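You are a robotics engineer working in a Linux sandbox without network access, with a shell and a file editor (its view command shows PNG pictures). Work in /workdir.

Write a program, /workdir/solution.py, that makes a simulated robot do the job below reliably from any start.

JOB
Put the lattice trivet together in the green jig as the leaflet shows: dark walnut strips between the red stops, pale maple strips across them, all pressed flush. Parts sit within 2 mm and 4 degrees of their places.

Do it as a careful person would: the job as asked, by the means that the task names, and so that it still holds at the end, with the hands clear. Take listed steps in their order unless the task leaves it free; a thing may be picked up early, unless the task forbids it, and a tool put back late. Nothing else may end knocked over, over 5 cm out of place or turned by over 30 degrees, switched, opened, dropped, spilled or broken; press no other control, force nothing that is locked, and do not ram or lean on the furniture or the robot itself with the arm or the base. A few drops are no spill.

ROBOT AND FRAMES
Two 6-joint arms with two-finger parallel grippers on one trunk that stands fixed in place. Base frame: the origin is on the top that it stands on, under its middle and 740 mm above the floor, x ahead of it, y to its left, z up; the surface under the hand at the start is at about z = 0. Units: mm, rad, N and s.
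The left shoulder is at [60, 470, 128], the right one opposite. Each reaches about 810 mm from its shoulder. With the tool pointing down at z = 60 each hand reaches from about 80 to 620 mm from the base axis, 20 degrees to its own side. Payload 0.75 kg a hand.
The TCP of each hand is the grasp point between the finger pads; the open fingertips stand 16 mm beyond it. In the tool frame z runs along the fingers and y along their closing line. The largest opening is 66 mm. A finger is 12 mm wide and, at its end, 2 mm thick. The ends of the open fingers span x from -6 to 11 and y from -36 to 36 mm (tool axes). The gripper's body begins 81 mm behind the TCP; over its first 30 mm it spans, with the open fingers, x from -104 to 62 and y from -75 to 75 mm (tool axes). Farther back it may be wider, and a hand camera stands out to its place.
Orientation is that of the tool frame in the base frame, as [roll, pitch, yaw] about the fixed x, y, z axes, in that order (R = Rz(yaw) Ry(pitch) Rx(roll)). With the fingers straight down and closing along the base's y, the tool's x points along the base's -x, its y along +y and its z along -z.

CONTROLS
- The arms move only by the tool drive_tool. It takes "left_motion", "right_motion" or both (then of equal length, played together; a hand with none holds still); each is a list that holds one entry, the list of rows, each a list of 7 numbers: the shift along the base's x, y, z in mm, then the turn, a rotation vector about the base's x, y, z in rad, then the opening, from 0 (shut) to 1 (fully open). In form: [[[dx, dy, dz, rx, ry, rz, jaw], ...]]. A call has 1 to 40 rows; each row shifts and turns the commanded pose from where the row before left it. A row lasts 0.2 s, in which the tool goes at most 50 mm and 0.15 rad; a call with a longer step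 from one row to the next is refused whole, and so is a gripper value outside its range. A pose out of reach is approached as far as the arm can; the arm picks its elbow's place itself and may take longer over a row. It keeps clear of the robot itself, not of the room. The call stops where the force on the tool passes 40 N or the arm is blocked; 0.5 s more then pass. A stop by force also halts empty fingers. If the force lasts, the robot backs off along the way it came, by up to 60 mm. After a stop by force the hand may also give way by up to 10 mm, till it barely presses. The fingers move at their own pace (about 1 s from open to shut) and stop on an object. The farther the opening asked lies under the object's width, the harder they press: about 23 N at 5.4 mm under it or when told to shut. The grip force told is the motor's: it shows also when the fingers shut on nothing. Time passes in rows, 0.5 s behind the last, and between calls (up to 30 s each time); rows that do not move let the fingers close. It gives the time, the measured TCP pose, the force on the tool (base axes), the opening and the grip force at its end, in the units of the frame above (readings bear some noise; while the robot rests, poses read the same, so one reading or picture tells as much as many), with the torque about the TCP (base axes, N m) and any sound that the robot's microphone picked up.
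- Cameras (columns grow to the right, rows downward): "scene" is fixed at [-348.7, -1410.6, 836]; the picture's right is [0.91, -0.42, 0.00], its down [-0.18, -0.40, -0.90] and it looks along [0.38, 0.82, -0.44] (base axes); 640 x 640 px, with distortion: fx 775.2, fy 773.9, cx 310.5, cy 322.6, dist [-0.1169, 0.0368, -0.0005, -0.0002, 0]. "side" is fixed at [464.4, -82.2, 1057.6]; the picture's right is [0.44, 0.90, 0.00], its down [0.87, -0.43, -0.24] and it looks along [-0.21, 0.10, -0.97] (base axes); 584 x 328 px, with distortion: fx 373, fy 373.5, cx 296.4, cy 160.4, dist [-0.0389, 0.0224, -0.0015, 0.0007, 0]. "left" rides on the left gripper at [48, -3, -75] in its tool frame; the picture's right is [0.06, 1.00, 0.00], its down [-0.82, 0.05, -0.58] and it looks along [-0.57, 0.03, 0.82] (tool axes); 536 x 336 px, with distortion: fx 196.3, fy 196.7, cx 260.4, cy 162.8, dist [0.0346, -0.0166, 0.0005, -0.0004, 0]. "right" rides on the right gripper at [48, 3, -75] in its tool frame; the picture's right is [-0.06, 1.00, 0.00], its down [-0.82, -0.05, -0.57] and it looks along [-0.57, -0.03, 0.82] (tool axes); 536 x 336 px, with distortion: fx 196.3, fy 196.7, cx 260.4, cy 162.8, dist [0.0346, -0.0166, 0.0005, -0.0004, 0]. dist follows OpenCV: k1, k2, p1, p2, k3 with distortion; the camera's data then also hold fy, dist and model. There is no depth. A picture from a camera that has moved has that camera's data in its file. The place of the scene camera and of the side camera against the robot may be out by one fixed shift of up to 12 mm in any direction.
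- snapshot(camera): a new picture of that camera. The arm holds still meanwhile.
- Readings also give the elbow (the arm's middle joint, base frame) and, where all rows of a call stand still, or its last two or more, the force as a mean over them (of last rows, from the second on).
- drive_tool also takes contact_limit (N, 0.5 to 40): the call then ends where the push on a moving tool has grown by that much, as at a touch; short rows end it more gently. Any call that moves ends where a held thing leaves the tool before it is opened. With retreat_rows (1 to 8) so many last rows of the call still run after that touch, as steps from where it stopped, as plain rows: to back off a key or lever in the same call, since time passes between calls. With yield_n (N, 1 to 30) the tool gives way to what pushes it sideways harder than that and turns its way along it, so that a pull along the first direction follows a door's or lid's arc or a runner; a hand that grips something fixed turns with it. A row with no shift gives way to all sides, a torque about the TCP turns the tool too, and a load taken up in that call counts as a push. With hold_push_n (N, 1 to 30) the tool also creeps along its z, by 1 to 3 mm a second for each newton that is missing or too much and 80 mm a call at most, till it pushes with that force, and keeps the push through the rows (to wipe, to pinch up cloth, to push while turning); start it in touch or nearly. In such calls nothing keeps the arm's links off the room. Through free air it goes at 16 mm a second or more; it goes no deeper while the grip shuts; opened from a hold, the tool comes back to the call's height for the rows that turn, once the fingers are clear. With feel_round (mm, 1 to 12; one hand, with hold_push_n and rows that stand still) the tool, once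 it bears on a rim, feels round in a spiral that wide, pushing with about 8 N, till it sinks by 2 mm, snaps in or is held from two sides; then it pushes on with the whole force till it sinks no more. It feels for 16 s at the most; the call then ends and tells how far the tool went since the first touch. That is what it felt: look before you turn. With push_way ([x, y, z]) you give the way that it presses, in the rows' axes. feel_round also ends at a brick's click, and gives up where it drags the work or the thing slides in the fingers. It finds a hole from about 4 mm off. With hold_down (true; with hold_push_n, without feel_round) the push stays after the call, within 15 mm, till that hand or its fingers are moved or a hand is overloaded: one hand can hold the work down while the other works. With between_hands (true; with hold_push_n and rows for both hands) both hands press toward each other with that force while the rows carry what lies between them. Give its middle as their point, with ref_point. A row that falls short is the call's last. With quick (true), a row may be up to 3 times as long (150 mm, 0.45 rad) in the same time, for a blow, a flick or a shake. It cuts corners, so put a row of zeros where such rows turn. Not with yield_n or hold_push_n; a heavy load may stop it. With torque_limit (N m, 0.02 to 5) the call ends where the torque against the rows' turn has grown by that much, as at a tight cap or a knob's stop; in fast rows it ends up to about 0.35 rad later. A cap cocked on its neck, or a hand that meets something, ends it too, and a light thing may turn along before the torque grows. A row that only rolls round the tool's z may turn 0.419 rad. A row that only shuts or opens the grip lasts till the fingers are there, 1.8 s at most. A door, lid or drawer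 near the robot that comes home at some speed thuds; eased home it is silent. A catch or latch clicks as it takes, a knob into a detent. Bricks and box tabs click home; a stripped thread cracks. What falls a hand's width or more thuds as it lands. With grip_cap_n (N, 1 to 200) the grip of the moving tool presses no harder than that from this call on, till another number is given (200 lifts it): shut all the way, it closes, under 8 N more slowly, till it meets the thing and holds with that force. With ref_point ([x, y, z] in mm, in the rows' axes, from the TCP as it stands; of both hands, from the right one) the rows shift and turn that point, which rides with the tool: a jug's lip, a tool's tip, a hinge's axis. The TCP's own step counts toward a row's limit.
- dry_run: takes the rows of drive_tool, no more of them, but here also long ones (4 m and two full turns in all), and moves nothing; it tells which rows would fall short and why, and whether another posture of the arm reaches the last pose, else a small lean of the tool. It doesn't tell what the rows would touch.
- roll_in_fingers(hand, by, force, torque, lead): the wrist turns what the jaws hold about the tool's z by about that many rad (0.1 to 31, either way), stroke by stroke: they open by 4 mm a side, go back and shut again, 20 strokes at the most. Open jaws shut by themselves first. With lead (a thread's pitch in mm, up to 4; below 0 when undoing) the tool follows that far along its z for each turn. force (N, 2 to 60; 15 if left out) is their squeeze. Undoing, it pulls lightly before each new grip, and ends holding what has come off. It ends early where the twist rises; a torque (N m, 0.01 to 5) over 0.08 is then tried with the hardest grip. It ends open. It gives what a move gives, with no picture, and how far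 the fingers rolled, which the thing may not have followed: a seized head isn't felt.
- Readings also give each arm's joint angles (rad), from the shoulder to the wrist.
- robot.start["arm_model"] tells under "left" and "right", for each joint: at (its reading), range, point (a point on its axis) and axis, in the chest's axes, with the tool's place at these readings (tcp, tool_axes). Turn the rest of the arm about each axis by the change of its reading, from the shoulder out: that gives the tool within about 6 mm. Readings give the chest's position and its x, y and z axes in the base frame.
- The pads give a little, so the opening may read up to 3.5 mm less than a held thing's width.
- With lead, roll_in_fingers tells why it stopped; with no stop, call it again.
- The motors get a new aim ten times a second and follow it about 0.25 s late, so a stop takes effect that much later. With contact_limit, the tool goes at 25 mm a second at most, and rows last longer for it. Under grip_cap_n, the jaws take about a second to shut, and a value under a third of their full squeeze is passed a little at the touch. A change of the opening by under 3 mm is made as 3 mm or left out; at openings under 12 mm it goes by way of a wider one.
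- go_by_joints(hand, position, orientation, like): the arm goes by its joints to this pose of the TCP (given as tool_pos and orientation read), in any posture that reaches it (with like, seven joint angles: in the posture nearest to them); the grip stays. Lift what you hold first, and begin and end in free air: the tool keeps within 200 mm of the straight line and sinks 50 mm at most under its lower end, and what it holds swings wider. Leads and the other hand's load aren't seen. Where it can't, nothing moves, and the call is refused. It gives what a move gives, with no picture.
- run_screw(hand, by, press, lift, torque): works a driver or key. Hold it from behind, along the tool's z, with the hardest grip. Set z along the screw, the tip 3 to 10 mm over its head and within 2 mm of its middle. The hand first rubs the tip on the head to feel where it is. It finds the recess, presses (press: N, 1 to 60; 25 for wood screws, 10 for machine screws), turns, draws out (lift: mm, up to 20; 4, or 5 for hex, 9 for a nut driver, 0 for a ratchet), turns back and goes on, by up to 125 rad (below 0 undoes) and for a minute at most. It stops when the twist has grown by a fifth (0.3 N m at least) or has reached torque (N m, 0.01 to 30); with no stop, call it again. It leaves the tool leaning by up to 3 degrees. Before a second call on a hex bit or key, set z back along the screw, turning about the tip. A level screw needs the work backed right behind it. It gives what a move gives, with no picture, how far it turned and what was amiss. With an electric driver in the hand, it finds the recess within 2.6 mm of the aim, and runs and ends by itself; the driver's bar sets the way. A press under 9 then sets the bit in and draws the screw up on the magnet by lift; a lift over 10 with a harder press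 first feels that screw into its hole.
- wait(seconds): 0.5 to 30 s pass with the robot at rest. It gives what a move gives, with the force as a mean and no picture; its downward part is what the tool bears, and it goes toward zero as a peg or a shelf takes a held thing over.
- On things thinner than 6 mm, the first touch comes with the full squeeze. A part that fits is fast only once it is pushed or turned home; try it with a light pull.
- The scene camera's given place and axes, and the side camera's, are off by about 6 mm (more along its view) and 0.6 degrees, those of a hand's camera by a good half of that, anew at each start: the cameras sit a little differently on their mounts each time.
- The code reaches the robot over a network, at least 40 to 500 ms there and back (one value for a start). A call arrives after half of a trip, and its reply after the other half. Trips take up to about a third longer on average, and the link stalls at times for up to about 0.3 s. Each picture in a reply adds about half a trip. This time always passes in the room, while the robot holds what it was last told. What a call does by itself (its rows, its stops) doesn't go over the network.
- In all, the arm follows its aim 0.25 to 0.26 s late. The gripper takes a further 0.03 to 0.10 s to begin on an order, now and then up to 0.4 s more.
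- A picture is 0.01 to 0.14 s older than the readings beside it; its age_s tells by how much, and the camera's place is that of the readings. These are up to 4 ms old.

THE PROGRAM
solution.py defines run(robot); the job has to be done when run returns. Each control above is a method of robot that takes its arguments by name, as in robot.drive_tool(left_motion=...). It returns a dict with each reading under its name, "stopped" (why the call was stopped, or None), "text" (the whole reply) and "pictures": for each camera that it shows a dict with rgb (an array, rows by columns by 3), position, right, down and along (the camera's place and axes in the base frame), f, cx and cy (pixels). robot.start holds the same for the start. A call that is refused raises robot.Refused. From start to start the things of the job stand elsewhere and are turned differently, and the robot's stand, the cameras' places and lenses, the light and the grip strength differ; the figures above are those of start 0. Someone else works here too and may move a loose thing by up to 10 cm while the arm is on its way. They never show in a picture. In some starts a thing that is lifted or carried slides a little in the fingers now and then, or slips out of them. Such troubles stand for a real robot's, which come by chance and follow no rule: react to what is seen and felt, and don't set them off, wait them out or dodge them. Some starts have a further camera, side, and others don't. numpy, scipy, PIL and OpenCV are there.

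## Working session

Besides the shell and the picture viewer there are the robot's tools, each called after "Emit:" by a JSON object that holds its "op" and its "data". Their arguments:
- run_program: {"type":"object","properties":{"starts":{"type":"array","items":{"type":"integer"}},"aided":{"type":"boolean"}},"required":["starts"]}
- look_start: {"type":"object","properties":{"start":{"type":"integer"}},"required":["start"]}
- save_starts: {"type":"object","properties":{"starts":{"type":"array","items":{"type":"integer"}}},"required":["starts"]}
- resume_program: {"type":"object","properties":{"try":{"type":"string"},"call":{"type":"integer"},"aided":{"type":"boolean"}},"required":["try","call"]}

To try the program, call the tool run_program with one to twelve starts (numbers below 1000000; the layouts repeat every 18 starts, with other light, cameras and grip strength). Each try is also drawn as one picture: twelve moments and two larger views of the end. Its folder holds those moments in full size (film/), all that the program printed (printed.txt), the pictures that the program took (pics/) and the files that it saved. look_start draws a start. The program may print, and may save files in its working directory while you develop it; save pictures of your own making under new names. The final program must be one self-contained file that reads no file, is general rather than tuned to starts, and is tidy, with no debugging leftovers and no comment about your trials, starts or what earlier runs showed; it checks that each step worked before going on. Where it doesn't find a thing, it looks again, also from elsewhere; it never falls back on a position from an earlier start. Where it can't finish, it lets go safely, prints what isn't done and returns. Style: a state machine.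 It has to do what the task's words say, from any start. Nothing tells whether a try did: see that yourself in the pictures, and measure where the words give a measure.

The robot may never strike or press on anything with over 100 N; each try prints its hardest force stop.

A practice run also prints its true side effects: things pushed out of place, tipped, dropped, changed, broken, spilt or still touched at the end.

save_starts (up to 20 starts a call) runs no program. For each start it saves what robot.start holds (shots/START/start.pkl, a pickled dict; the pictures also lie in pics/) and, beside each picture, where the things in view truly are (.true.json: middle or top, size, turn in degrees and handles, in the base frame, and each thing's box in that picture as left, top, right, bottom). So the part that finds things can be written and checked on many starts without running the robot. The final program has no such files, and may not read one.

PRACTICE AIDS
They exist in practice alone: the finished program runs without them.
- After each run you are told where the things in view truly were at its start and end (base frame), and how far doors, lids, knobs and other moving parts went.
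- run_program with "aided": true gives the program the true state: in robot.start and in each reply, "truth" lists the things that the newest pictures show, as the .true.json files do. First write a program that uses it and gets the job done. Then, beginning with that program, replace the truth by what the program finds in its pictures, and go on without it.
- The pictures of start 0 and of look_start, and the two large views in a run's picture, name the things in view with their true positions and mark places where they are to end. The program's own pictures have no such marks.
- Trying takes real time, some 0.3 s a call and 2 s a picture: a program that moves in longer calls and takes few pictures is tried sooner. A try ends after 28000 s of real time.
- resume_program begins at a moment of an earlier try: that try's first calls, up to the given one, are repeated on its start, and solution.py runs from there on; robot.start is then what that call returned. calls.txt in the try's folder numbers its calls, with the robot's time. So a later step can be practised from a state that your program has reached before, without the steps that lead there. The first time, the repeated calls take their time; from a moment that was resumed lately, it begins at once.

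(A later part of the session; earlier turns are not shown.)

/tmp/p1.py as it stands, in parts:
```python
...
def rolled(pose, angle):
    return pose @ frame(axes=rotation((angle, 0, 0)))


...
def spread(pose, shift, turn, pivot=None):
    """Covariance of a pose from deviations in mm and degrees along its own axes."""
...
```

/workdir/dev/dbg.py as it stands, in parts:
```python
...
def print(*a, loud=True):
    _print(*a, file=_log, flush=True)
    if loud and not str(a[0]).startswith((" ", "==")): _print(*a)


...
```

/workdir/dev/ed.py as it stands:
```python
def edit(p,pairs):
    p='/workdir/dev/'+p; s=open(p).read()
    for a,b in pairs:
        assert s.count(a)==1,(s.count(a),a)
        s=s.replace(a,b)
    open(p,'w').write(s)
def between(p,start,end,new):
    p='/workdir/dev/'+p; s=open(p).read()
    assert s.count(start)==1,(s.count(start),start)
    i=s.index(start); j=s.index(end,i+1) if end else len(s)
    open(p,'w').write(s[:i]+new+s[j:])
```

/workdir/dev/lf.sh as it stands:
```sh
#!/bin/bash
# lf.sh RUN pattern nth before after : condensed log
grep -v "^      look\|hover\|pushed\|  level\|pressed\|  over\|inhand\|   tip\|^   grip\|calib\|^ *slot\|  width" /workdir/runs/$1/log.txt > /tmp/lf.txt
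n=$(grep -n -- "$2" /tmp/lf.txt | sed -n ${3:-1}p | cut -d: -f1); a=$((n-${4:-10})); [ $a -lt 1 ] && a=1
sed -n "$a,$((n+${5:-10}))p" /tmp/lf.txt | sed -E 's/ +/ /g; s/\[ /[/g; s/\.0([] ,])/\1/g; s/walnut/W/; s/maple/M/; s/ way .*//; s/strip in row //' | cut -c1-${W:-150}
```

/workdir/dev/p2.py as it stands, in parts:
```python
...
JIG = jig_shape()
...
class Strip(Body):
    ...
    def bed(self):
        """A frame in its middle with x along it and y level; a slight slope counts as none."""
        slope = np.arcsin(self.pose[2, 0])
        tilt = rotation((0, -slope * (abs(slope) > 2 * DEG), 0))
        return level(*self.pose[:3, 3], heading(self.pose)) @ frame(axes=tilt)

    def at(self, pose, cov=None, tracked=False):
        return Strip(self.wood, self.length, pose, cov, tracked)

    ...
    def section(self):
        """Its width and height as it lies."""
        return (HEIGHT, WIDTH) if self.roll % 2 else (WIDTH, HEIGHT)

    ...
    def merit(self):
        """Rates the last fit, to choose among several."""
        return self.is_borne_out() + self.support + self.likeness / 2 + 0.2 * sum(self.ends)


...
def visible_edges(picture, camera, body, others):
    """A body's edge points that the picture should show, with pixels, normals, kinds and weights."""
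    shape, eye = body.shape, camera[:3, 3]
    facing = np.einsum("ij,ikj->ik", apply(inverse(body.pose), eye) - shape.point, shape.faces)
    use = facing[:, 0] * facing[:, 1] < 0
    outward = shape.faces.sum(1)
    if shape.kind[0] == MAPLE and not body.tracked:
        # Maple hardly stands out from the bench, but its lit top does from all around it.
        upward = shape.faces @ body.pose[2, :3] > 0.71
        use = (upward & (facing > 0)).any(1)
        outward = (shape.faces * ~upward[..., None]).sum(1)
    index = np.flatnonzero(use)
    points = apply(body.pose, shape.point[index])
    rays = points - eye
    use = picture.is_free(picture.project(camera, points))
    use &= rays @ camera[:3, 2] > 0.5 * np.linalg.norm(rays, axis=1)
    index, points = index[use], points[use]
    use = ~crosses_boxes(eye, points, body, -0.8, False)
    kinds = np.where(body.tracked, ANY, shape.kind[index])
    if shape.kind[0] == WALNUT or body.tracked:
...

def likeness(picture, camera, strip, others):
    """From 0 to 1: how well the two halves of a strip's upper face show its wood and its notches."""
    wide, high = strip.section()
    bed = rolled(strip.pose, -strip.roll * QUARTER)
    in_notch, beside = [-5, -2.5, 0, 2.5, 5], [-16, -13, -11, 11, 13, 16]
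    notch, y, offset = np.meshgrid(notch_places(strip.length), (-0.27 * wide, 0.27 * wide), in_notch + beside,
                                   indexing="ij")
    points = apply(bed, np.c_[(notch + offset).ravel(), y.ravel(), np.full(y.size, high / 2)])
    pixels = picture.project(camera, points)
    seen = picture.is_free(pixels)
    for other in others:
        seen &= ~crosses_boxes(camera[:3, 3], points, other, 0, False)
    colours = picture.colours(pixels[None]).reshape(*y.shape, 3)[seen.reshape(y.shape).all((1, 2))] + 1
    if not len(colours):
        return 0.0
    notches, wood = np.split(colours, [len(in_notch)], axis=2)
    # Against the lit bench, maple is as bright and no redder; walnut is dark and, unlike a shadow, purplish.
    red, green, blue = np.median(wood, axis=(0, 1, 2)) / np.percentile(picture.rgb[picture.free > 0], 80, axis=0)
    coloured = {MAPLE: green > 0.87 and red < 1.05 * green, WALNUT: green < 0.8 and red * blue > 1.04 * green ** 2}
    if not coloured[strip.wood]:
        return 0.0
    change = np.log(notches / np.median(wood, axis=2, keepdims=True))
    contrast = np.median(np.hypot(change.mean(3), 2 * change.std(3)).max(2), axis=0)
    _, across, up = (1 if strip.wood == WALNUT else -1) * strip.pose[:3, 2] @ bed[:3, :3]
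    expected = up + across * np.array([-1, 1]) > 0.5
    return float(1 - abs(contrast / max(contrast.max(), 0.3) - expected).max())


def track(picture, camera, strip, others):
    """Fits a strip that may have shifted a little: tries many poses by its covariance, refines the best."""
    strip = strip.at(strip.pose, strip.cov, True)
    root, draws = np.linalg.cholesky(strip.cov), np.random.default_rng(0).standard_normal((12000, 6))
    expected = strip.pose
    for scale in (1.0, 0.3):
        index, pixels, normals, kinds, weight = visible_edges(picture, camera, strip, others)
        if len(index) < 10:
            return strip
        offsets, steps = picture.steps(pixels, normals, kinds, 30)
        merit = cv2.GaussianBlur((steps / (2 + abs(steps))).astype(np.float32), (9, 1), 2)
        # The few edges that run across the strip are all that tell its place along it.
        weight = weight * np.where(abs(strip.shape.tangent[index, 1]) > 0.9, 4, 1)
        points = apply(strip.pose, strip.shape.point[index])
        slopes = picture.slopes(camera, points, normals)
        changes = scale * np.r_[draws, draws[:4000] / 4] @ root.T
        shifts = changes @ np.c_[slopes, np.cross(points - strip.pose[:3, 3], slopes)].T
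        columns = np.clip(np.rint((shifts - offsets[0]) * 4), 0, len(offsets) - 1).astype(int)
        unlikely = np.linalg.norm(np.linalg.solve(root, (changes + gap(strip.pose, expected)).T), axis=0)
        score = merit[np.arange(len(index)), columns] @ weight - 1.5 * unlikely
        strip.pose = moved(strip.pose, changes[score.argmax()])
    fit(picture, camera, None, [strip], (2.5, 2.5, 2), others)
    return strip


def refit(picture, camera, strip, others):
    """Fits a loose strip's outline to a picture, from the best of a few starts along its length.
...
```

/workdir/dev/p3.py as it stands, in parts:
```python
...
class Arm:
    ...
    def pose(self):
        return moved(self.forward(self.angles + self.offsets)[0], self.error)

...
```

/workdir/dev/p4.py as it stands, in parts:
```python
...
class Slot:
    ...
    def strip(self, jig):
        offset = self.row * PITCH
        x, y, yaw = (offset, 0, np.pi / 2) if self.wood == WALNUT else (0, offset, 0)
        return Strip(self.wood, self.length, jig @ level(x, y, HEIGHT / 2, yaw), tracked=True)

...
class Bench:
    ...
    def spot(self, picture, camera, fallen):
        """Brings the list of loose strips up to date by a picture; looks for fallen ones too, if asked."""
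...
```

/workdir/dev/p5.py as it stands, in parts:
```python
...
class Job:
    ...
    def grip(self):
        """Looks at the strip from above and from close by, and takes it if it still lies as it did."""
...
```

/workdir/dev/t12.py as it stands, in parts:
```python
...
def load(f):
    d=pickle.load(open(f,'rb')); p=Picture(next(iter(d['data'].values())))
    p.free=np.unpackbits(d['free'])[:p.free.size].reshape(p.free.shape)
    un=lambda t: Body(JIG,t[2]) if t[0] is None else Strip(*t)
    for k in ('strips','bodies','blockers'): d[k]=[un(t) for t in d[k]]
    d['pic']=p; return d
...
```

```bash
cd /workdir; W=170 dev/lf.sh 028_start207 "TESTDROP" 6 3 75
```

```text
 grip M 124 [335. -328.6 9.2] 1.1 sup 1 108 roll 0 like 0.9 [1, 1] truth 124 [326, -327, 9] -179 tilt 0 [0, 18]
 grip M 124 [334.4 -328.5 8.4] 0.9 sup 1 108 roll 0 like 0.77 [1, 1] truth 124 [326, -327, 9] -179 tilt 0 [0, 18]
== CARRY t=901.3 pic=131
 TESTDROP 26/29 roll 0
CARRY: test drop
== RECOVER t=910.8 pic=131
 RECOVER right 0 [303.3 14.7 82.3] [2. 7. -1.5]
== PLAN t=913.7 pic=131
== CHECK t=913.7 pic=131
 check long M -1 [0.3 0. -1. 0.3 0.1 -0.2]
 check long M +0 [-0.1 -0. 0. -0.1 -0.1 0.1]
 check long M +1 [0.4 0. -0.4 0.4 0.2 -0.3]
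 check short M -2 [-0. -0.2 0.6 -0. -0.6 -0.3]
== PLAN t=916.4 pic=132
== SURVEY t=916.4 pic=132
 spot M 124 [317.3 16.7 27.9] 0.7 sup 0.86 108 roll 0 like 0.95 [1, 1] truth 124 [312, 15, 33] -180 tilt 44 [22, 44]
== PLAN t=941.4 pic=135
 move left 11.9 None [317.3 16.7 27.9] 0.7 [325.7 93.5 9. ] 0.6 [-49. 0. 13.5] roll 0
== GRIP t=941.4 pic=135
 grip M 124 [316.1 16.3 33.8] 0.7 sup 0.87 108 roll 0 like 0.92 [1, 1] truth 124 [312, 15, 33] -180 tilt 44 [22, 44]
 grip M 124 [314.2 16.1 38.8] 1 sup 0.82 108 roll 0 like 0.82 [1, 1] truth 124 [312, 15, 33] -180 tilt 44 [22, 44]
The strip no longer lies as it did.
== SURVEY t=951.6 pic=137
 spot M 124 [317.5 13.9 24.2] 1 sup 1 108 roll 0 like 0.91 [1, 1] truth 124 [312, 15, 33] -180 tilt 44 [22, 44]
== PLAN t=994.1 pic=142
 move left 17.9 None [317.5 13.9 24.2] 1 [325.7 93.5 9. ] 0.6 [-49. 0. 13.5] roll 0
== GRIP t=994.1 pic=142
 grip M 124 [317.6 15.6 31. ] 0.7 sup 0.85 108 roll 0 like 0.87 [1, 1] truth 124 [312, 15, 33] -180 tilt 44 [22, 44]
 grip M 124 [314.1 15.4 36.3] 1.1 sup 0.83 108 roll 0 like 0.85 [0, 1] truth 124 [312, 15, 33] -180 tilt 44 [22, 44]
The strip no longer lies as it did.
== SURVEY t=1009.2 pic=144
 spot M 124 [315.6 13.8 37.9] 0.9 sup 0.76 122 roll -1 like 0.95 [1, 1] truth 124 [312, 15, 33] -180 tilt 44 [22, 44]
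 spot M 124 [316.8 15.2 25.3] 1.6 sup 1 108 roll 0 like 0.9 [1, 1] truth 124 [312, 15, 33] -180 tilt 44 [22, 44]
== PLAN t=1054.3 pic=149
 move left 23.9 None [316.8 15.2 25.3] 1.6 [325.7 93.5 9. ] 0.6 [-49. 0. 13.5] roll 0
== GRIP t=1054.3 pic=149
 grip M 124 [312.8 15.5 33.4] 0.6 sup 0.84 108 roll 0 like 0.92 [1, 1] truth 124 [312, 15, 33] -180 tilt 44 [22, 44]
 grip M 124 [307.7 15.2 40.2] 1.1 sup 0.78 108 roll 0 like 0.83 [1, 1] truth 124 [312, 15, 33] -180 tilt 44 [22, 44]
The fingers did not close on the strip as they should.
== SURVEY t=1076.1 pic=151
 spot M 124 [317.4 14. 33.8] 0.4 sup 0.75 122 roll -1 like 0.96 [1, 1] truth 124 [312, 15, 33] 180 tilt 45 [22, 44]
 spot M 124 [321.7 35.3 44.5] 2.2 sup 1 108 roll 0 like 0.89 [1, 1] truth 124 [312, 15, 33] 180 tilt 45 [22, 44]
== PLAN t=1146.6 pic=160
 move left 1.4 short M +2 [321.7 35.3 44.5] 2.2 [326.6 12.5 21. ] 0.6 [-20.9 0. 13.8] roll 0
== GRIP t=1146.6 pic=160
 grip M 124 [325.9 38.5 42.1] 1.2 sup 0.69 108 roll 0 like 0 [1, 0] truth 124 [312, 15, 33] 180 tilt 45 [22, 44]
 grip M 124 [330.5 39.4 43.6] 0.8 sup 0.65 108 roll 0 like 0 [1, 0] truth 124 [312, 15, 33] 180 tilt 45 [22, 44]
The fingers did not close on the strip as they should.
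== SURVEY t=1169.5 pic=162
 spot M 124 [316.8 16.9 35.3] 0.2 sup 0.92 108 roll 0 like 0.91 [1, 1] truth 124 [312, 15, 33] 180 tilt 45 [22, 44]
== PLAN t=1171.7 pic=163
 move left 1.5 short M +2 [316.8 16.9 35.3] 0.2 [326.6 12.5 21. ] 0.6 [-20.9 0. 13.8] roll 0
== GRIP t=1171.7 pic=163
 grip M 124 [309.2 15.9 42.9] 0.8 sup 0.85 108 roll 0 like 0.85 [1, 1] truth 124 [312, 15, 33] 180 tilt 45 [22, 44]
 grip M 124 [310.5 15.9 43.8] 0.9 sup 0.77 108 roll 0 like 0.9 [1, 1] truth 124 [312, 15, 33] 180 tilt 45 [22, 44]
The fingers did not close on the strip as they should.
== SURVEY t=1188.5 pic=165
 spot M 124 [317.1 13.8 34.7] 0.5 sup 0.76 122 roll -1 like 0.94 [1, 1] truth 124 [312, 15, 33] 180 tilt 47 [22, 44]
 spot M 124 [317.8 16.6 28.6] 0.7 sup 0.86 108 roll 0 like 0.92 [1, 1] truth 124 [312, 15, 33] 180 tilt 47 [22, 44]
== PLAN t=1198 pic=167
 move left 25 short M +2 [317.8 16.6 28.6] -179.3 [326.6 12.5 21. ] 0.6 [-18. 0. 13.5] roll 0
== GRIP t=1198 pic=167
 grip M 124 [319.1 16.7 35. ] -179.4 sup 0.74 108 roll 0 like 0.9 [1, 1] truth 124 [312, 15, 33] 180 tilt 47 [22, 44]
 grip M 124 [318. 16.4 35.9] -179.4 sup 0.68 108 roll 0 like 0.78 [1, 1] truth 124 [312, 15, 33] 180 tilt 47 [22, 44]
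GRIP: stopped in row 2 (left hand): the held thing left the tool; the commanded pose is now the measured one
== RECOVER t=1226.4 pic=169
 RECOVER left 0 [336.2 14.4 60. ] [-1.2 1.8 0. ]
== PLAN t=1229.2 pic=169
== CHECK t=1229.2 pic=169
 check long M -1 [0.2 0. -1.1 0.2 -0.1 -0. ]
 check long M +0 [-0. 0.1 -0.3 -0. 0. -0.1]
 check long M +1 [0.1 -0.2 -0.1 0.1 0.1 -0.2]
 check short M -2 [0. 0.1 0.1 0. -0.3 -0.2]
== PLAN t=1242.2 pic=170
== SURVEY t=1242.2 pic=170
 spot M 124 [316.9 15.6 30.5] 1.1 sup 0.86 108 roll 0 like 0.94 [1, 1] truth 124 [312, 15, 33] 180 tilt 52 [22, 44]
== PLAN t=1244.8 pic=171
 move left 28.6 short M +2 [316.9 15.6 30.5] 1.1 [326.6 12.5 21. ] 0.6 [-20.9 0. 13.8] roll 0
== GRIP t=1254.5 pic=171
```

```bash
cd /workdir; cat dev/sh.py; cat dev/t35.py; cat dev/t12.py; cat dev/t32.py | head -60
```

```text
import sys,glob,cv2,numpy as np
run=glob.glob(f'/workdir/runs/{sys.argv[1]}*')[0]
ims=[]
for n in sys.argv[2].split(','):
    num=''.join(c for c in n if c.isdigit()); tag=n[len(num):]
    fs=sorted(glob.glob(f'{run}/v{int(num):03d}{tag}*.jpg'))
    if fs: ims.append(cv2.resize(cv2.imread(fs[-1]),None,fx=0.75,fy=0.75,interpolation=cv2.INTER_AREA))
c=2
while len(ims)%c: ims.append(np.zeros_like(ims[0]))
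cv2.imwrite('/workdir/tmp/a.png',np.vstack([np.hstack(ims[i:i+c]) for i in range(0,len(ims),c)]))
__name__='x'; exec(open('/workdir/dev/t32.py').read().split("if sys.argv[1:]==['b']")[0])
def two(c):
    f,off=c; d,O,T=scene(f,off); P,C=d['pic'],d['camera']; rows=[]; t0=time.time()
    F=[t for t in T if t.tilt>3 or t.pose[2,3]>12]
    K=[t for t in T if t not in F]
    for wood in {t.wood for t in F}:
        for s in find_strips(P,C,wood,O+K,True):
            e=err(s,T); rows.append((s.kind,s.pose[:3,3].round(),s.roll,round(s.support,2),round(s.likeness,2),round(e[0],1),e[1],round(np.linalg.norm(s.pose[:3,3]-C[:3,3]))))
    vis=[bool(P.plan_view(C,t.line()[None])[1].all()) for t in F]
    return f,rows,vis,[(t.wood,round(t.tilt),t.pose[:3,3].round()) for t in F],time.time()-t0
__name__='__main__'
import multiprocessing as mp
two.__module__='__main__'; sys.modules['__main__'].two=two
with mp.Pool(2) as p: R=p.map(two,pickle.load(open('/workdir/dev/fallen_cases.pkl','rb')),1)
pickle.dump(R,open('/workdir/tmp/R2.pkl','wb'))
last=None
for f,rows,vis,F,t in R:
    key=(f.split('/')[3],str(F))
    if key!=last: print('\n',key[0],' '.join(f'w{a} t{b} {c}' for a,b,c in F),end=' : '); last=key
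    print(f.split('/')[-1][1:4]+('v' if any(vis) else '-')+''.join('+' if r[5]<8 and not r[6] else f'!({r[5]:.0f}{"r" if r[6] else ""},{r[3]},{r[4]})' for r in rows),end=' ')
print('\ntime',np.mean([r[4] for r in R]),np.max([r[4] for r in R]))
exec(open('/workdir/dev/util.py').read().replace("os.path.dirname(os.path.abspath(__file__))","'/workdir/dev'"))
import glob
def load(f):
    d=pickle.load(open(f,'rb')); p=Picture(next(iter(d['data'].values())))
    p.free=np.unpackbits(d['free'])[:p.free.size].reshape(p.free.shape)
    un=lambda t: Body(JIG,t[2]) if t[0] is None else Strip(*t)
    for k in ('strips','bodies','blockers'): d[k]=[un(t) for t in d[k]]
    d['pic']=p; return d
if __name__=='__main__':
  ims=[]
  for run,ns in (('013_start20',(46,50,51,55,56,86,88)),('013_start29',(49,50,51,56,57,89,90))):
    for n in ns:
        d=load(glob.glob(f'/workdir/runs/{run}/d{n:03d}*.pkl')[0]); s=d['strips'][0]
        rel=inverse(d['camera'])@s.pose
        t=min((t for t in d['truth'] if 'maple' in t['name']),key=lambda t:np.linalg.norm(t['centre']-s.pose[:3,3]))
        c=np.mean([t['centre'] for t in d['truth'] if 'long walnut' in t['name']],0)
        out=[]
        for tracked in (False,True):
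            B=[b if b.shape is JIG else b.at(b.pose,None,tracked) for b in d['bodies']]
            cam,cov=fit(d['pic'],d['camera'],spread(d['tool'],2.5,0.7),B,(7,5,3,2.5),d['blockers'])
            p=(cam@rel)[:3,3]-B[0].pose[:3,3]-(0,0,9)
            print(run,n,tracked,p,'truth',t['centre']-c,'sd',np.sqrt(np.diag(cov))[:3],[(b.shown,round(b.support,2)) for b in B])
            if n in (55,56) and run[-1]=='0': ims.append(draw(d['pic'],cam,B,2,d['blockers']))
  sheet(ims[:2],2,'/workdir/tmp/a.png')
__name__='x'; exec(open('/workdir/dev/t30.py').read())
def scene(f,off):
    d=load(f); jig=[b for b in d['bodies'] if b.shape is JIG][0]
    T=truths(d,off); slots=[sl.strip(jig.pose) for st in STEPS for sl in st]
    fits=lambda t,sl:t.kind==sl.kind and t.tilt<3 and abs(t.miss(sl.pose)).max()<3.5
    O=[jig]+[sl for sl in slots if any(fits(t,sl) for t in T)]
    T=[t for t in T if not any(fits(t,sl) for sl in slots)]
    return d,O,T
def err(s,T):
    best=(99,99,None)
    for t in T:
        if t.kind==s.kind:
            m=s.miss(t.pose); e=max(abs(m[:,:2]).max(),abs(m[:,2].mean()))
            if e<best[0]: best=(e,round(t.tilt/90)!=abs(s.roll),t)
    return best
def one(c):
    f,off=c; d,O,T=scene(f,off); P,C=d['pic'],d['camera']; rows=[]
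    for wood in {t.wood for t in T if t.tilt>3 or t.pose[2,3]>12}:
      for z in (9,24,39):
        tried=[]
        for length,pose in bar_guesses(P,C,wood,z,O):
            g=Strip(wood,length,pose)
            if any(o.length==length and o.distance(g.line()).max()<14 for o in tried): continue
            tried.append(g)
            if len(tried)>10: break
            for q in range(4):
                a=refit(P,C,g.at(rolled(pose,q*QUARTER),spread(pose,(6,5,4),(4,3,3))),O)
                if a.support<0.3: break
                if a.support<0.45 or a.likeness<0.3: continue
                b=track(P,C,a.at(a.pose,spread(a.pose,(7,1.5,3),(3,2,1))),O); b.likeness=likeness(P,C,b,O)
                rows.append(dict(f=f,z=z,rank=len(tried),a=(a.kind,a.pose,a.support,a.shown,a.likeness,a.ends),b=(b.kind,b.pose,b.support,b.shown,b.likeness,b.ends),ea=err(a,T)[:2],eb=err(b,T)[:2],off=off))
    return rows
if sys.argv[1:]==['b']:
    __name__='__main__'
    import multiprocessing as mp
    one.__module__='__main__'; sys.modules['__main__'].one=one
    with mp.Pool(2) as p: R=sum(p.map(one,pickle.load(open('/workdir/dev/fallen_cases.pkl','rb')),1),[])
    pickle.dump(R,open('/workdir/tmp/R.pkl','wb')); print(len(R))
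```

```bash
cd /workdir; python dev/sh.py 028_start207 135spot,136,137,142spot; cat dev/t30.py | head -30; cat dev/util.py | head -50
```

```text
__name__='x'; exec(open('/workdir/dev/t24.py').read())
def truths(d,off):
    out=[]
    for t in d['truth']:
        if 'strip' in t['name']:
            s=Strip(WALNUT if 'walnut' in t['name'] else MAPLE,t['size'][0],level(*(np.array(t['centre'])+off),t['yaw']*DEG)); s.tilt=t['tilt']; out.append(s)
    return out
def others_of(d): return [b if b.shape is JIG else b.at(b.pose,None,True) for b in d['bodies']]
if sys.argv[1:]==['a']:
  ims=[]
  for n in (58,59,60,61,122):
    d=load(f'/workdir/runs/021_start39/d{n:03d}spot.pkl'); P,C=d['pic'],d['camera']
    T=[s for s in truths(d,(-1.7,-5.3,0)) if abs(s.pose[0,3]-385)<5][0]
    O=[b for b in others_of(d) if b.shape is JIG or abs(b.pose[0,3]-411)<3]
    G=bar_guesses(P,C,WALNUT,24,O)
    print(n,[(i,l,round(T.distance(Strip(WALNUT,l,p).line()).max())) for i,(l,p) in enumerate(G) if T.distance(Strip(WALNUT,l,p).line()).max()<15][:4], 'coinc',coincides(C,T,O))
    for q in range(4):
        g=refit(P,C,T.at(rolled(T.pose,q*QUARTER),spread(T.pose,(6,5,3.5),(4,2.5,3))),O)
        print('   ',q,round(g.support,2),g.shown,round(g.likeness,2),g.ends,g.pose[:3,3]-T.pose[:3,3])
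        if q==1 : ims.append(draw(P,C,[g],2,O)[100:,250:850])
  sheet(ims[:3],3,'/workdir/tmp/a.png')
import pickle, time, sys, os
_d=os.path.dirname(os.path.abspath(__file__))
for f in ('p1','p2','p3','p4','p5'):
    if os.path.exists(f'{_d}/{f}.py'): exec(compile(open(f'{_d}/{f}.py').read(),f'{_d}/{f}.py','exec'),globals())
np.set_printoptions(precision=2,suppress=True,linewidth=200)
def rpose(r,h): return frame(r[h+'_tool_pos'],Rotation.from_euler('xyz',r[h+'_orientation']).as_matrix())
def draw(pic,cam,bodies,k=2,blockers=()):
    im=cv2.resize(pic.rgb[:,:,::-1].astype(np.uint8),None,fx=k,fy=k,interpolation=cv2.INTER_CUBIC)
    m=cv2.resize(pic.free,None,fx=k,fy=k,interpolation=cv2.INTER_NEAREST)==0; im[m]=im[m]*0.7+np.array([60,0,0])
    for b in bodies:
        i,px,n,kk,w=visible_edges(pic,cam,b,[*bodies,*blockers])
        if not len(i): continue
        t,f=pic.find_edges(px,n,kk,2.5); ok=f&(np.linalg.norm(t-px,axis=1)<1)
        for p,o in zip(px,ok): cv2.circle(im,tuple(np.rint((p+.5)*k-.5).astype(int)),1 if k>1 else 0,(255,80,0) if o else (0,0,255),-1)
    return np.ascontiguousarray(im[::-1,::-1])
def sheet(ims,n,name):
    ims=list(ims); ims+=[ims[0]*0]*(-len(ims)%n); cv2.imwrite(name,np.vstack([np.hstack(ims[i:i+n]) for i in range(0,len(ims),n)]))
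class DEBUG:
    look=show=note=staticmethod(lambda *a,**k:None)
```

View /workdir/tmp/a.png

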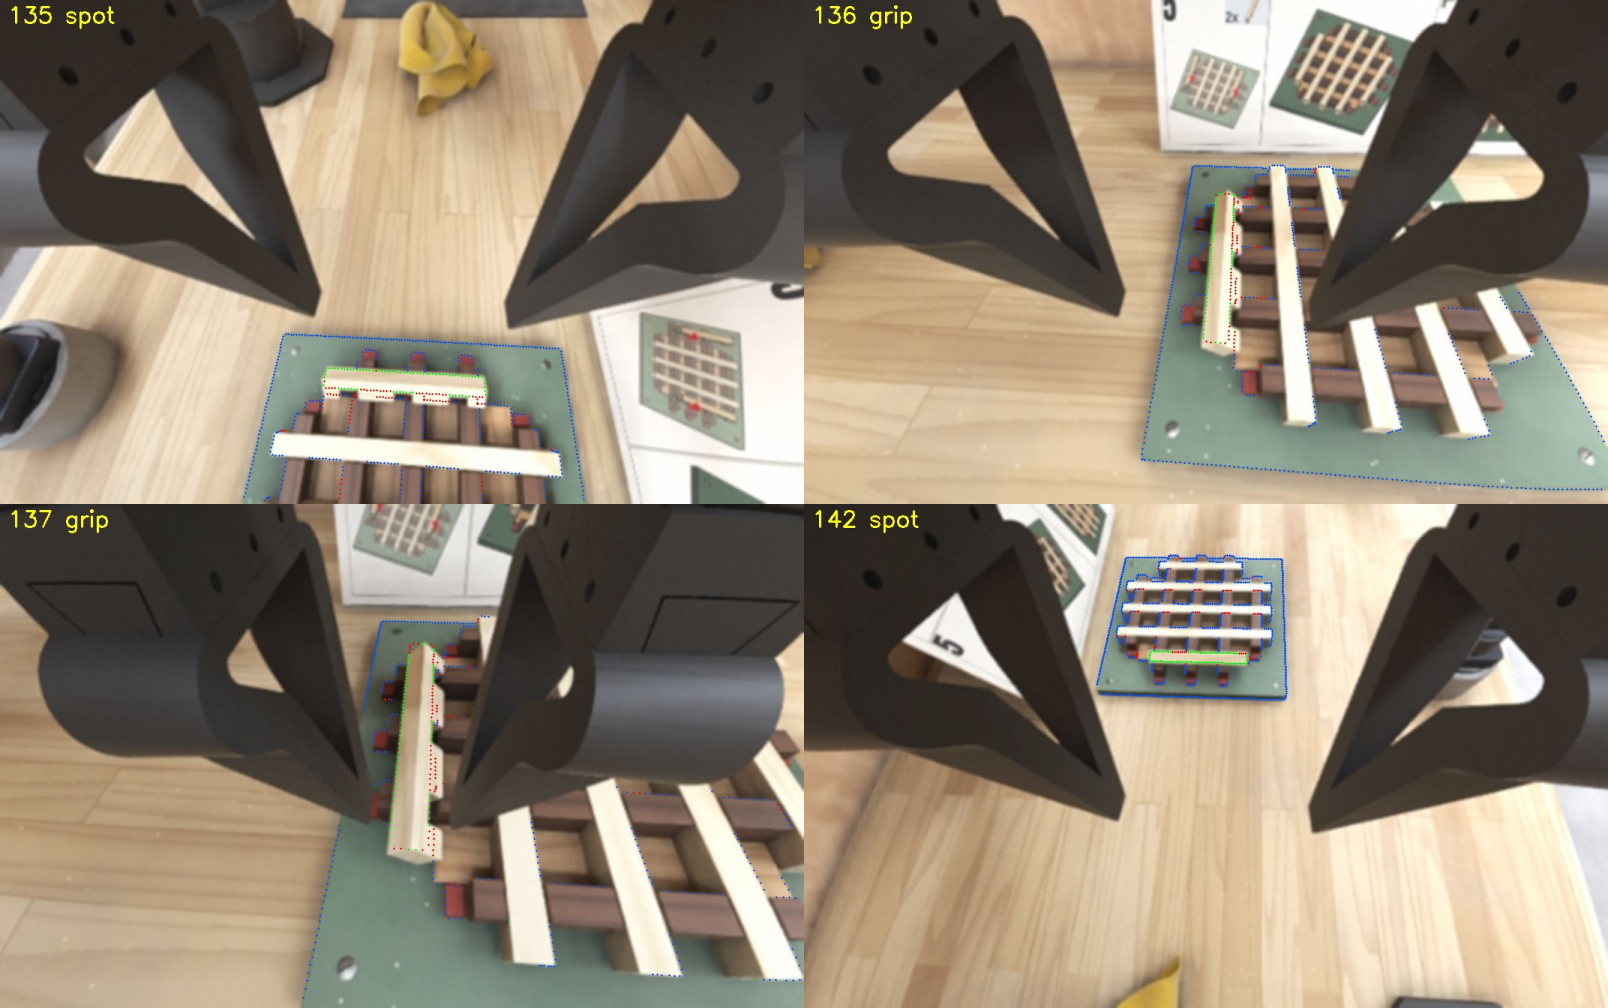

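```bash
cd /workdir; cat > dev/t44.py <<'EOF'
__name__='x'; exec(open('/workdir/dev/t12.py').read())
import re,collections
cases=collections.defaultdict(list)
for f in sorted(glob.glob('/workdir/runs/02[1-8]_*/d*grip.pkl')+glob.glob('/workdir/runs/02[1-8]_*/d*spot.pkl')):
    d=pickle.load(open(f,'rb'))
    for t in d['truth']:
        if 'strip' in t['name'] and 15<t['tilt']%90<75:
            cases[(f.split('/')[3],t['name'].split()[-3:][0]+t['name'].split()[-2][0],tuple(np.round(np.array(t['centre'])/6).astype(int)*6))].append((f,t['tilt'],t['centre']))
for k,v in cases.items(): print(k[0],k[1],v[0][2],sorted({x[1] for x in v}),' '.join(x[0].split('/')[-1][1:5] for x in v)[:110])
pickle.dump(dict(cases),open('/workdir/dev/askew.pkl','wb'))
EOF
export OMP_NUM_THREADS=1; time python dev/t44.py
```

```text
023_start27 longm [318.0, -27.0, 33.0] [48] 071s 072s 073s 074s 075g 076s 077s 078s 079s 080s 081g 082s 083s 084s 085s 086s 087g 088s 089s 090s 091s 092s 
024_start30 longw [362.0, -70.0, 23.0] [22] 039s 040g 041s 042s 043s 044s 045g 046g
024_start32 longm [321.0, -74.0, 26.0] [36, 43, 45, 50] 132s 133s 134s 135s 138s 139s 140s 141s 142s 145s 146g 147g 148s 149g 150s 151s 152g 153g 154s 155s 156s 157s 
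024_start35 longw [210.0, 137.0, 24.0] [126] 038s 039s 040s 041g 042s 043s 044s 045s 046s 047s 048s 049s 050s 051s 052s 053s 054s 055s 056s 057s 058s 059s 
024_start35 longw [205.0, 137.0, 24.0] [114] 106g 107s 108s 109s 110s 111s 112s 113s 114s 115s 116s 117s 118s 119s 120s 121s 122s 123s 124s 125g 126s 127s 
024_start35 longw [204.0, 183.0, 22.0] [43] 157s 158s 159s 160s 161s 162s 163s 164s 165s 166s 167s 168s 169s 170s 171s 172s 173s 174s 175s 176s 177s 178s 
024_start35 longw [198.0, 123.0, 24.0] [137] 221g 222s 223s 227s 228s 229s 230s 231s 232s 233s 234g 235g
028_start202 shortm [371.0, -252.0, 26.0] [27] 156s
028_start202 shortm [371.0, -247.0, 27.0] [57, 62] 159s 160s 161s 162s 163s 164s 165s 166s 167s 174g 175s 176g 177s 178s 179s 180s 181g 182g
028_start203 longw [366.0, 268.0, 23.0] [49] 037s 038s 039s 040s 041s 042s 043s 044s 045s 046s 047s 048s 049s 050s 051s 052s 053s 054s 055s 056s 057s 058s 
028_start205 longm [369.0, -10.0, 33.0] [43] 128s 129s 130g 131s 132s 133g 134s 135g 136g
028_start205 longm [371.0, 33.0, 26.0] [33, 43, 48] 160s 166g 167g 168g 169g 175g 176g 182s 186g 187g 193s 194g 195g 201s 204s 205s 206s 207s
028_start207 longm [318.0, -69.0, 33.0] [49] 078s 079s 080s 081s 082g 083g
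028_start207 shortm [312.0, 15.0, 33.0] [44, 45, 47, 52, 54] 133s 134s 135s 136g 137g 138s 139s 140s 141s 142s 143g 144g 145s 146s 147s 148s 149s 150g 151g 152s 153s 154s 
028_start209 longw [320.0, -70.0, 23.0] [21, 23] 029s 030g 031s 032s 033s 034s 035s 036s 037s 044g 045g 046s 047g 048g 049s 050s 051s 052s
028_start209 longw [321.0, -70.0, 23.0] [18] 057g 058g 060s 061g 062g
028_start212 shortm [315.0, 14.0, 33.0] [57] 176s 177g 178g
028_start214 longm [371.0, -124.0, 26.0] [43, 44] 219s 220g 221s 222s 223s 224s 225s 228s 229g 230g 231s 232g 233g 234g 236s 237s 238s 239s 240s 243s 244g 245g 
028_start214 longm [372.0, -123.0, 26.0] [31, 43] 262s 263g 264g 265s 266s 267s 268s 269g 270g
real	0m2.253s
user	0m0.544s
sys	0m0.975s
```

```bash
cd /workdir; cp -r dev/p?.py dev/old/ 2>/dev/null; mkdir -p dev/old28; cp dev/p?.py dev/old28/; python - <<'EOF'
exec(open('/workdir/dev/ed.py').read())
edit('p2.py',[("""        upward = shape.faces @ body.pose[2, :3] > 0.71
        use = (upward & (facing > 0)).any(1)
        outward = (shape.faces * ~upward[..., None]).sum(1)
""","""        lit = (shape.faces @ body.pose[2, :3] > 0.5) & (abs(shape.faces).max(2) > 0.99) & (facing > 0)
        use = lit.sum(1) == 1
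        outward = (shape.faces * ~lit[..., None]).sum(1)
""")])
EOF
cat > dev/t45.py <<'EOF'
__name__='x'; exec(open('/workdir/dev/t12.py').read())
def tilt(s): return np.degrees(np.arccos(np.clip(s.pose[2,2],-1,1)))
def ang(s): return np.degrees(np.arctan2(s.pose[2,1],s.pose[2,2]))
def others_of(d): return [b if b.shape is JIG else b.at(b.pose,None,True) for b in d['bodies']]
def one(f):
    d=load(f); P,C=d['pic'],d['camera']
    if not d['strips']: return ''
    s=d['strips'][0]
    t=min((t for t in d['truth'] if WOOD_NAMES[s.wood] in t['name']),key=lambda t:np.linalg.norm(t['centre']-s.pose[:3,3]))
    if not 15<t['tilt']%90<75: return ''
    O=others_of(d)+[b for b in d['blockers']]
    out=[]
    for k in range(8):
        g=s.at(rolled(s.bed(),k*45*DEG),spread(s.pose,(6,5,5),(6,3,3)))
        r=refit(P,C,g,O); out.append(r)
    out.sort(key=lambda r:-r.merit())
    return f"{f.split('/')[3][4:]} {f.split('/')[-1][1:5]} w{s.wood} t{t['tilt']} z{t['centre'][2]} | "+' | '.join(f"{ang(r):.0f} z{r.pose[2,3]:.0f} s{r.support:.2f} l{r.likeness:.2f} e{sum(r.ends)}" for r in out[:3])
if sys.argv[1:]==['a']:
    __name__='__main__'
    import multiprocessing as mp
    one.__module__='__main__'; sys.modules['__main__'].one=one
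    fs=sorted({x[0] for v in pickle.load(open('/workdir/dev/askew.pkl','rb')).values() for x in v if 'grip' in x[0]})
    with mp.Pool(2) as p:
        for r in p.map(one,fs,1):
            if r: print(r)
EOF
export OMP_NUM_THREADS=1; time python dev/t45.py a
```

```text
start27 075g w4 t48 z33.0 | -49 z32 s0.95 l0.98 e2 | -53 z31 s0.94 l0.99 e2 | 3 z27 s0.85 l0.00 e2
start27 081g w4 t48 z33.0 | -48 z32 s0.95 l0.99 e2 | 2 z39 s0.80 l0.89 e1 | -90 z42 s0.68 l0.90 e1
start27 087g w4 t48 z33.0 | 48 z32 s0.99 l0.98 e2 | 1 z36 s0.76 l0.86 e1 | 88 z40 s0.64 l0.93 e1
start27 093g w4 t48 z33.0 | -48 z32 s0.97 l0.99 e1 | -84 z44 s0.72 l0.91 e1 | -0 z35 s0.74 l0.76 e0
start27 099g w4 t48 z33.0 | -48 z32 s0.95 l0.98 e2 | 2 z40 s0.78 l0.87 e1 | -90 z38 s0.70 l0.90 e1
start27 105g w4 t48 z33.0 | -48 z32 s0.96 l0.98 e1 | -91 z45 s0.72 l0.88 e1 | -1 z41 s0.70 l0.57 e0
start27 112g w4 t48 z33.0 | -50 z32 s0.91 l0.98 e1 | -0 z38 s0.69 l0.87 e1 | -92 z41 s0.66 l0.86 e1
start27 117g w4 t48 z33.0 | -133 z21 s0.68 l0.99 e2 | -63 z18 s0.94 l0.00 e2 | -2 z22 s0.90 l0.00 e1
start27 118g w4 t48 z33.0 | -116 z27 s0.54 l0.98 e1 | -129 z22 s0.55 l0.94 e1 | -0 z21 s0.86 l0.00 e1
start30 040g w3 t22 z23.0 | 81 z19 s0.81 l0.62 e2 | 29 z14 s0.82 l0.90 e1 | 173 z31 s0.90 l0.46 e2
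start30 045g w3 t22 z23.0 | 2 z46 s0.85 l0.81 e2 | 20 z23 s0.93 l0.66 e1 | -34 z18 s0.80 l0.21 e2
start30 046g w3 t22 z23.0 | 18 z24 s0.93 l0.79 e1 | 18 z24 s0.93 l0.79 e1 | -179 z34 s0.80 l0.00 e2
start32 146g w4 t43 z26.0 | -2 z32 s0.85 l0.84 e1 | -43 z26 s0.98 l0.00 e2 | -91 z34 s0.63 l0.82 e1
start32 147g w4 t43 z26.0 | -1 z30 s0.84 l0.62 e1 | -42 z25 s0.96 l0.00 e1 | -137 z24 s0.68 l0.00 e2
start32 149g w4 t43 z26.0 | 43 z25 s0.97 l0.78 e1 | -0 z29 s0.83 l0.87 e1 | 86 z34 s0.68 l0.91 e1
start32 152g w4 t43 z26.0 | 3 z33 s0.78 l0.77 e1 | -91 z35 s0.65 l0.87 e1 | -48 z30 s0.66 l0.98 e0
start32 153g w4 t43 z26.0 | 2 z33 s0.73 l0.73 e1 | -88 z31 s0.60 l0.66 e1 | -40 z27 s0.83 l0.49 e0
start32 158g w4 t50 z26.0 | -1 z30 s0.85 l0.78 e1 | -47 z34 s0.72 l0.95 e1 | -89 z33 s0.67 l0.94 e1
start32 159g w4 t50 z26.0 | -48 z31 s0.78 l0.93 e0 | 0 z30 s0.81 l0.77 e1 | 31 z27 s0.85 l0.00 e2
start32 161g w4 t36 z26.0 | 36 z26 s1.00 l0.88 e1 | 1 z30 s0.85 l0.94 e1 | 130 z23 s0.69 l0.09 e2
start32 162g w4 t36 z26.0 | 36 z25 s0.96 l0.84 e1 | -1 z30 s0.82 l0.92 e1 | 125 z25 s0.70 l0.10 e2
start35 041g w3 t126 z24.0 | 135 z44 s0.32 l0.76 e2 | 90 z41 s0.38 l0.92 e1 | 177 z37 s0.36 l0.85 e1
start35 234g w3 t137 z24.0 | -136 z23 s0.96 l0.94 e2 | -136 z23 s0.97 l0.94 e2 | -43 z21 s0.88 l0.10 e2
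start35 235g w3 t137 z24.0 | -136 z22 s0.97 l0.92 e2 | 175 z41 s0.77 l0.83 e2 | -85 z30 s0.78 l0.76 e2
start202 174g w4 t57 z27.0 | 88 z33 s0.73 l0.99 e2 | -1 z27 s0.78 l0.80 e2 | 58 z26 s1.00 l0.00 e2
start202 176g w4 t57 z27.0 | 58 z29 s1.00 l0.97 e2 | 87 z40 s0.75 l0.97 e2 | 3 z35 s0.77 l0.85 e2
start202 181g w4 t57 z27.0 | 88 z33 s0.73 l0.97 e2 | 0 z26 s0.76 l0.79 e2 | 58 z26 s1.00 l0.00 e2
start202 182g w4 t57 z27.0 | -1 z25 s0.77 l0.83 e2 | 57 z25 s1.00 l0.00 e2 | 96 z26 s0.65 l0.23 e2
start203 065g w3 t49 z23.0 | 54 z24 s0.87 l0.96 e2 | 50 z24 s0.86 l0.96 e2 | 137 z24 s0.86 l0.00 e2
start203 066g w3 t49 z23.0 | 53 z25 s0.85 l0.96 e2 | 49 z24 s0.84 l0.95 e2 | 144 z34 s0.75 l0.32 e2
start205 130g w4 t43 z33.0 | -43 z32 s0.97 l0.89 e1 | -1 z39 s0.76 l0.88 e1 | -89 z44 s0.61 l0.84 e1
start205 133g w4 t43 z33.0 | 4 z43 s0.74 l0.84 e1 | -88 z45 s0.62 l0.83 e1 | -43 z33 s0.97 l0.00 e1
start205 135g w4 t43 z33.0 | -88 z42 s0.69 l0.94 e1 | 2 z41 s0.69 l0.86 e1 | -44 z32 s0.96 l0.00 e1
start205 136g w4 t43 z33.0 | -44 z32 s0.90 l0.84 e0 | 4 z39 s0.64 l0.90 e1 | -91 z44 s0.52 l0.79 e1
start207 082g w4 t49 z33.0 | -54 z28 s0.97 l0.99 e2 | -131 z25 s0.58 l0.93 e1 | 1 z25 s0.83 l0.00 e2
start207 083g w4 t49 z33.0 | -101 z25 s0.65 l0.98 e1 | -134 z29 s0.61 l0.98 e1 | -1 z26 s0.83 l0.00 e1
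start207 136g w4 t44 z33.0 | -44 z32 s0.96 l0.88 e2 | -88 z44 s0.75 l0.95 e2 | 1 z43 s0.84 l0.93 e2
start207 137g w4 t44 z33.0 | -83 z41 s0.72 l0.96 e2 | 3 z43 s0.73 l0.82 e2 | -44 z32 s0.96 l0.00 e2
start207 143g w4 t44 z33.0 | -44 z32 s0.96 l0.89 e2 | -88 z43 s0.77 l0.95 e2 | 1 z40 s0.83 l0.88 e2
start207 144g w4 t44 z33.0 | 0 z42 s0.78 l0.82 e2 | -88 z40 s0.67 l0.92 e2 | -44 z32 s0.96 l0.00 e2
start207 150g w4 t44 z33.0 | -43 z32 s0.97 l0.84 e2 | 2 z43 s0.85 l0.86 e2 | -89 z43 s0.74 l0.94 e2
start207 151g w4 t44 z33.0 | -84 z41 s0.70 l0.96 e2 | 0 z43 s0.75 l0.81 e2 | -32 z42 s0.59 l0.78 e1
start207 161g w4 t45 z33.0 | -0 z40 s0.70 l0.00 e1 | -88 z46 s0.64 l0.00 e1 | -27 z37 s0.62 l0.00 e1
start207 162g w4 t45 z33.0 | -1 z41 s0.67 l0.00 e1 | -32 z40 s0.65 l0.00 e1 | -92 z46 s0.60 l0.00 e1
start207 164g w4 t45 z33.0 | -86 z45 s0.78 l0.95 e2 | 1 z45 s0.83 l0.90 e2 | -45 z33 s0.84 l0.86 e1
start207 165g w4 t45 z33.0 | -46 z32 s0.95 l0.99 e2 | -83 z41 s0.75 l0.97 e2 | 6 z44 s0.80 l0.91 e2
start207 168g w4 t47 z33.0 | 48 z33 s1.00 l0.99 e2 | 3 z38 s0.72 l0.89 e2 | 92 z41 s0.67 l0.95 e2
start207 169g w4 t47 z33.0 | 48 z33 s1.00 l0.98 e2 | 1 z36 s0.68 l0.78 e2 | 90 z43 s0.57 l0.92 e1
start207 172g w4 t52 z33.0 | -53 z32 s0.95 l0.99 e2 | -90 z44 s0.78 l0.98 e2 | 4 z44 s0.75 l0.87 e2
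start207 173g w4 t52 z33.0 | -53 z33 s0.88 l0.99 e2 | 2 z39 s0.70 l0.71 e1 | -83 z41 s0.77 l0.00 e2
start207 185g w4 t54 z33.0 | -53 z32 s0.97 l0.99 e2 | -87 z45 s0.77 l0.98 e2 | 54 z33 s0.71 l0.13 e2
start207 186g w4 t54 z33.0 | -55 z33 s0.96 l0.98 e2 | -87 z41 s0.74 l0.97 e2 | 3 z40 s0.71 l0.78 e2
start209 030g w3 t23 z23.0 | 1 z52 s0.81 l0.53 e2 | 97 z23 s0.85 l0.46 e1 | -21 z23 s0.81 l0.18 e1
start209 044g w3 t21 z23.0 | -3 z32 s0.87 l0.67 e1 | 176 z34 s0.83 l0.00 e2 | -93 z25 s0.81 l0.45 e1
start209 045g w3 t21 z23.0 | -92 z27 s0.80 l0.39 e1 | 176 z39 s0.78 l0.00 e2 | -3 z40 s0.69 l0.49 e1
start209 047g w3 t21 z23.0 | 59 z21 s0.84 l0.81 e0 | 89 z21 s0.79 l0.65 e2 | -178 z20 s0.84 l0.04 e2
start209 048g w3 t21 z23.0 | 19 z17 s0.73 l0.86 e1 | -88 z15 s0.80 l0.00 e2 | -7 z36 s0.70 l0.35 e1
start212 177g w4 t57 z33.0 | -63 z28 s0.99 l0.99 e2 | -130 z29 s0.66 l0.99 e2 | 51 z29 s0.82 l0.25 e2
start212 178g w4 t57 z33.0 | -59 z33 s0.96 l0.99 e2 | -139 z28 s0.57 l0.50 e2 | 1 z34 s0.80 l0.00 e2
start214 220g w4 t44 z26.0 | 1 z34 s0.85 l0.86 e1 | -88 z36 s0.69 l0.95 e1 | -44 z27 s0.97 l0.00 e1
start214 229g w4 t43 z26.0 | -43 z27 s0.98 l0.65 e1 | -1 z34 s0.86 l0.86 e1 | -88 z34 s0.71 l0.89 e2
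start214 230g w4 t43 z26.0 | 1 z34 s0.78 l0.73 e1 | -44 z25 s0.95 l0.00 e1 | -91 z36 s0.65 l0.82 e0
start214 232g w4 t43 z26.0 | 43 z25 s0.97 l0.79 e1 | 1 z29 s0.76 l0.90 e1 | 86 z35 s0.63 l0.91 e1
start214 233g w4 t43 z26.0 | 42 z25 s0.91 l0.74 e1 | 1 z29 s0.74 l0.77 e1 | -37 z29 s0.76 l0.00 e2
start214 234g w4 t43 z26.0 | 43 z25 s0.93 l0.76 e1 | 2 z30 s0.73 l0.73 e1 | 92 z34 s0.61 l0.62 e1
start214 244g w4 t43 z26.0 | -41 z25 s0.97 l0.60 e1 | -90 z38 s0.75 l0.89 e0 | -1 z35 s0.82 l0.90 e1
start214 245g w4 t43 z26.0 | -89 z38 s0.74 l0.94 e1 | -25 z42 s0.79 l0.82 e1 | 40 z40 s0.81 l0.00 e1
start214 250g w4 t43 z26.0 | 0 z35 s0.80 l0.80 e1 | -85 z35 s0.75 l0.89 e1 | -43 z26 s0.91 l0.00 e1
start214 251g w4 t43 z26.0 | -41 z27 s0.90 l0.64 e1 | -83 z33 s0.65 l0.91 e2 | 3 z32 s0.73 l0.70 e1
start214 252g w4 t43 z26.0 | -81 z34 s0.64 l0.88 e2 | -41 z27 s0.89 l0.00 e1 | 0 z32 s0.63 l0.79 e0
start214 259g w4 t43 z26.0 | -42 z25 s0.97 l0.73 e1 | 1 z32 s0.75 l0.81 e1 | -91 z37 s0.71 l0.87 e1
start214 260g w4 t43 z26.0 | -2 z33 s0.73 l0.86 e1 | -84 z39 s0.58 l0.83 e1 | -42 z26 s0.94 l0.00 e0
start214 261g w4 t43 z26.0 | -89 z38 s0.70 l0.92 e1 | 0 z35 s0.70 l0.70 e1 | -42 z26 s0.94 l0.00 e0
start214 263g w4 t43 z26.0 | 2 z38 s0.81 l0.71 e1 | -86 z36 s0.67 l0.86 e1 | -43 z27 s0.96 l0.00 e1
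start214 264g w4 t43 z26.0 | -88 z34 s0.61 l0.86 e2 | 0 z32 s0.77 l0.69 e1 | -42 z28 s0.90 l0.00 e1
start214 269g w4 t31 z26.0 | -33 z23 s0.98 l0.86 e1 | -1 z30 s0.80 l0.90 e1 | 89 z38 s0.56 l0.40 e2
start214 270g w4 t31 z26.0 | -32 z22 s0.95 l0.90 e1 | -1 z31 s0.81 l0.87 e1 | -92 z29 s0.63 l0.10 e1
real	0m33.687s
user	1m5.385s
sys	0m0.713s
```

```bash
cd /workdir; cat > dev/t46.py <<'EOF'
__name__='x'; exec(open('/workdir/dev/t45.py').read())
import inspect
src=open('/workdir/dev/p2.py').read()
a=src.index('def likeness'); b=src.index('def track')
code=src[a:b].replace('def likeness(picture, camera, strip, others)','def lk(picture, camera, strip, others, q)').replace('wide, high = strip.section()','wide, high = (HEIGHT, WIDTH) if q % 2 else (WIDTH, HEIGHT)').replace('-strip.roll * QUARTER','-q * QUARTER').replace("""    if not coloured[strip.wood]:
        return 0.0
""","").replace("return float(1 - abs(contrast / max(contrast.max(), 0.3) - expected).max())","return q, round(float(green),2), round(float(red/green),2), round(float(1 - abs(contrast / max(contrast.max(), 0.3) - expected).max()),2)")
exec(code)
for run,ns in (('024_start32',(146,147,149)),('028_start202',(174,182)),('028_start205',(133,135)),('028_start207',(137,144)),('028_start214',(220,230,250,252,260,263)),('028_start209',(30,44))):
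  for n in ns:
    d=load(f'/workdir/runs/{run}/d{n:03d}grip.pkl'); P,C=d['pic'],d['camera']; s=d['strips'][0]; O=others_of(d)+d['blockers']
    r=max((refit(P,C,s.at(rolled(s.bed(),k*45*DEG),spread(s.pose,(6,5,5),(6,3,3))),O) for k in (-1,1)),key=lambda r:r.support)
    print(run,n,round(ang(r)),round(r.support,2),[lk(P,C,r,O,q) for q in (0,int(np.sign(ang(r))))])
EOF
export OMP_NUM_THREADS=1; python dev/t46.py
```

```text
024_start32 146 -43 0.98 [(0, 0.83, 1.02, 0.53), 0.0]
024_start32 147 -42 0.96 [(0, 0.81, 1.04, 0.67), 0.0]
024_start32 149 43 0.97 [(0, 0.92, 0.99, 0.78), 0.0]
028_start202 174 58 1.0 [(0, 1.07, 0.97, 0.68), 0.0]
028_start202 182 57 1.0 [(0, 1.07, 0.98, 0.64), 0.0]
028_start205 133 -43 0.97 [(0, 0.85, 1.02, 0.86), (-1, 1.12, 0.97, 0.99)]
028_start205 135 -44 0.96 [(0, 0.84, 1.02, 0.87), (-1, 1.1, 0.97, 0.99)]
028_start207 137 -44 0.96 [(0, 0.81, 1.07, 0.82), (-1, 1.21, 0.96, 0.99)]
028_start207 144 -44 0.96 [(0, 0.79, 1.08, 0.79), (-1, 1.21, 0.95, 0.98)]
028_start214 220 -44 0.97 [(0, 0.86, 0.99, 0.78), 0.0]
028_start214 230 -44 0.95 [(0, 0.78, 1.03, 0.63), 0.0]
028_start214 250 -43 0.91 [(0, 0.78, 1.01, 0.69), 0.0]
028_start214 252 -41 0.89 [(0, 0.85, 1.01, 0.56), 0.0]
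028_start214 260 -42 0.94 [(0, 0.84, 1.0, 0.49), 0.0]
028_start214 263 -43 0.96 [(0, 0.75, 1.01, 0.69), 0.0]
028_start209 30 -21 0.81 [(0, 0.45, 1.16, 0.18), (-1, 0.43, 1.16, 0.47)]
028_start209 44 20 0.66 [(0, 0.39, 1.13, 0.09), (1, 0.36, 1.16, 0.79)]
```

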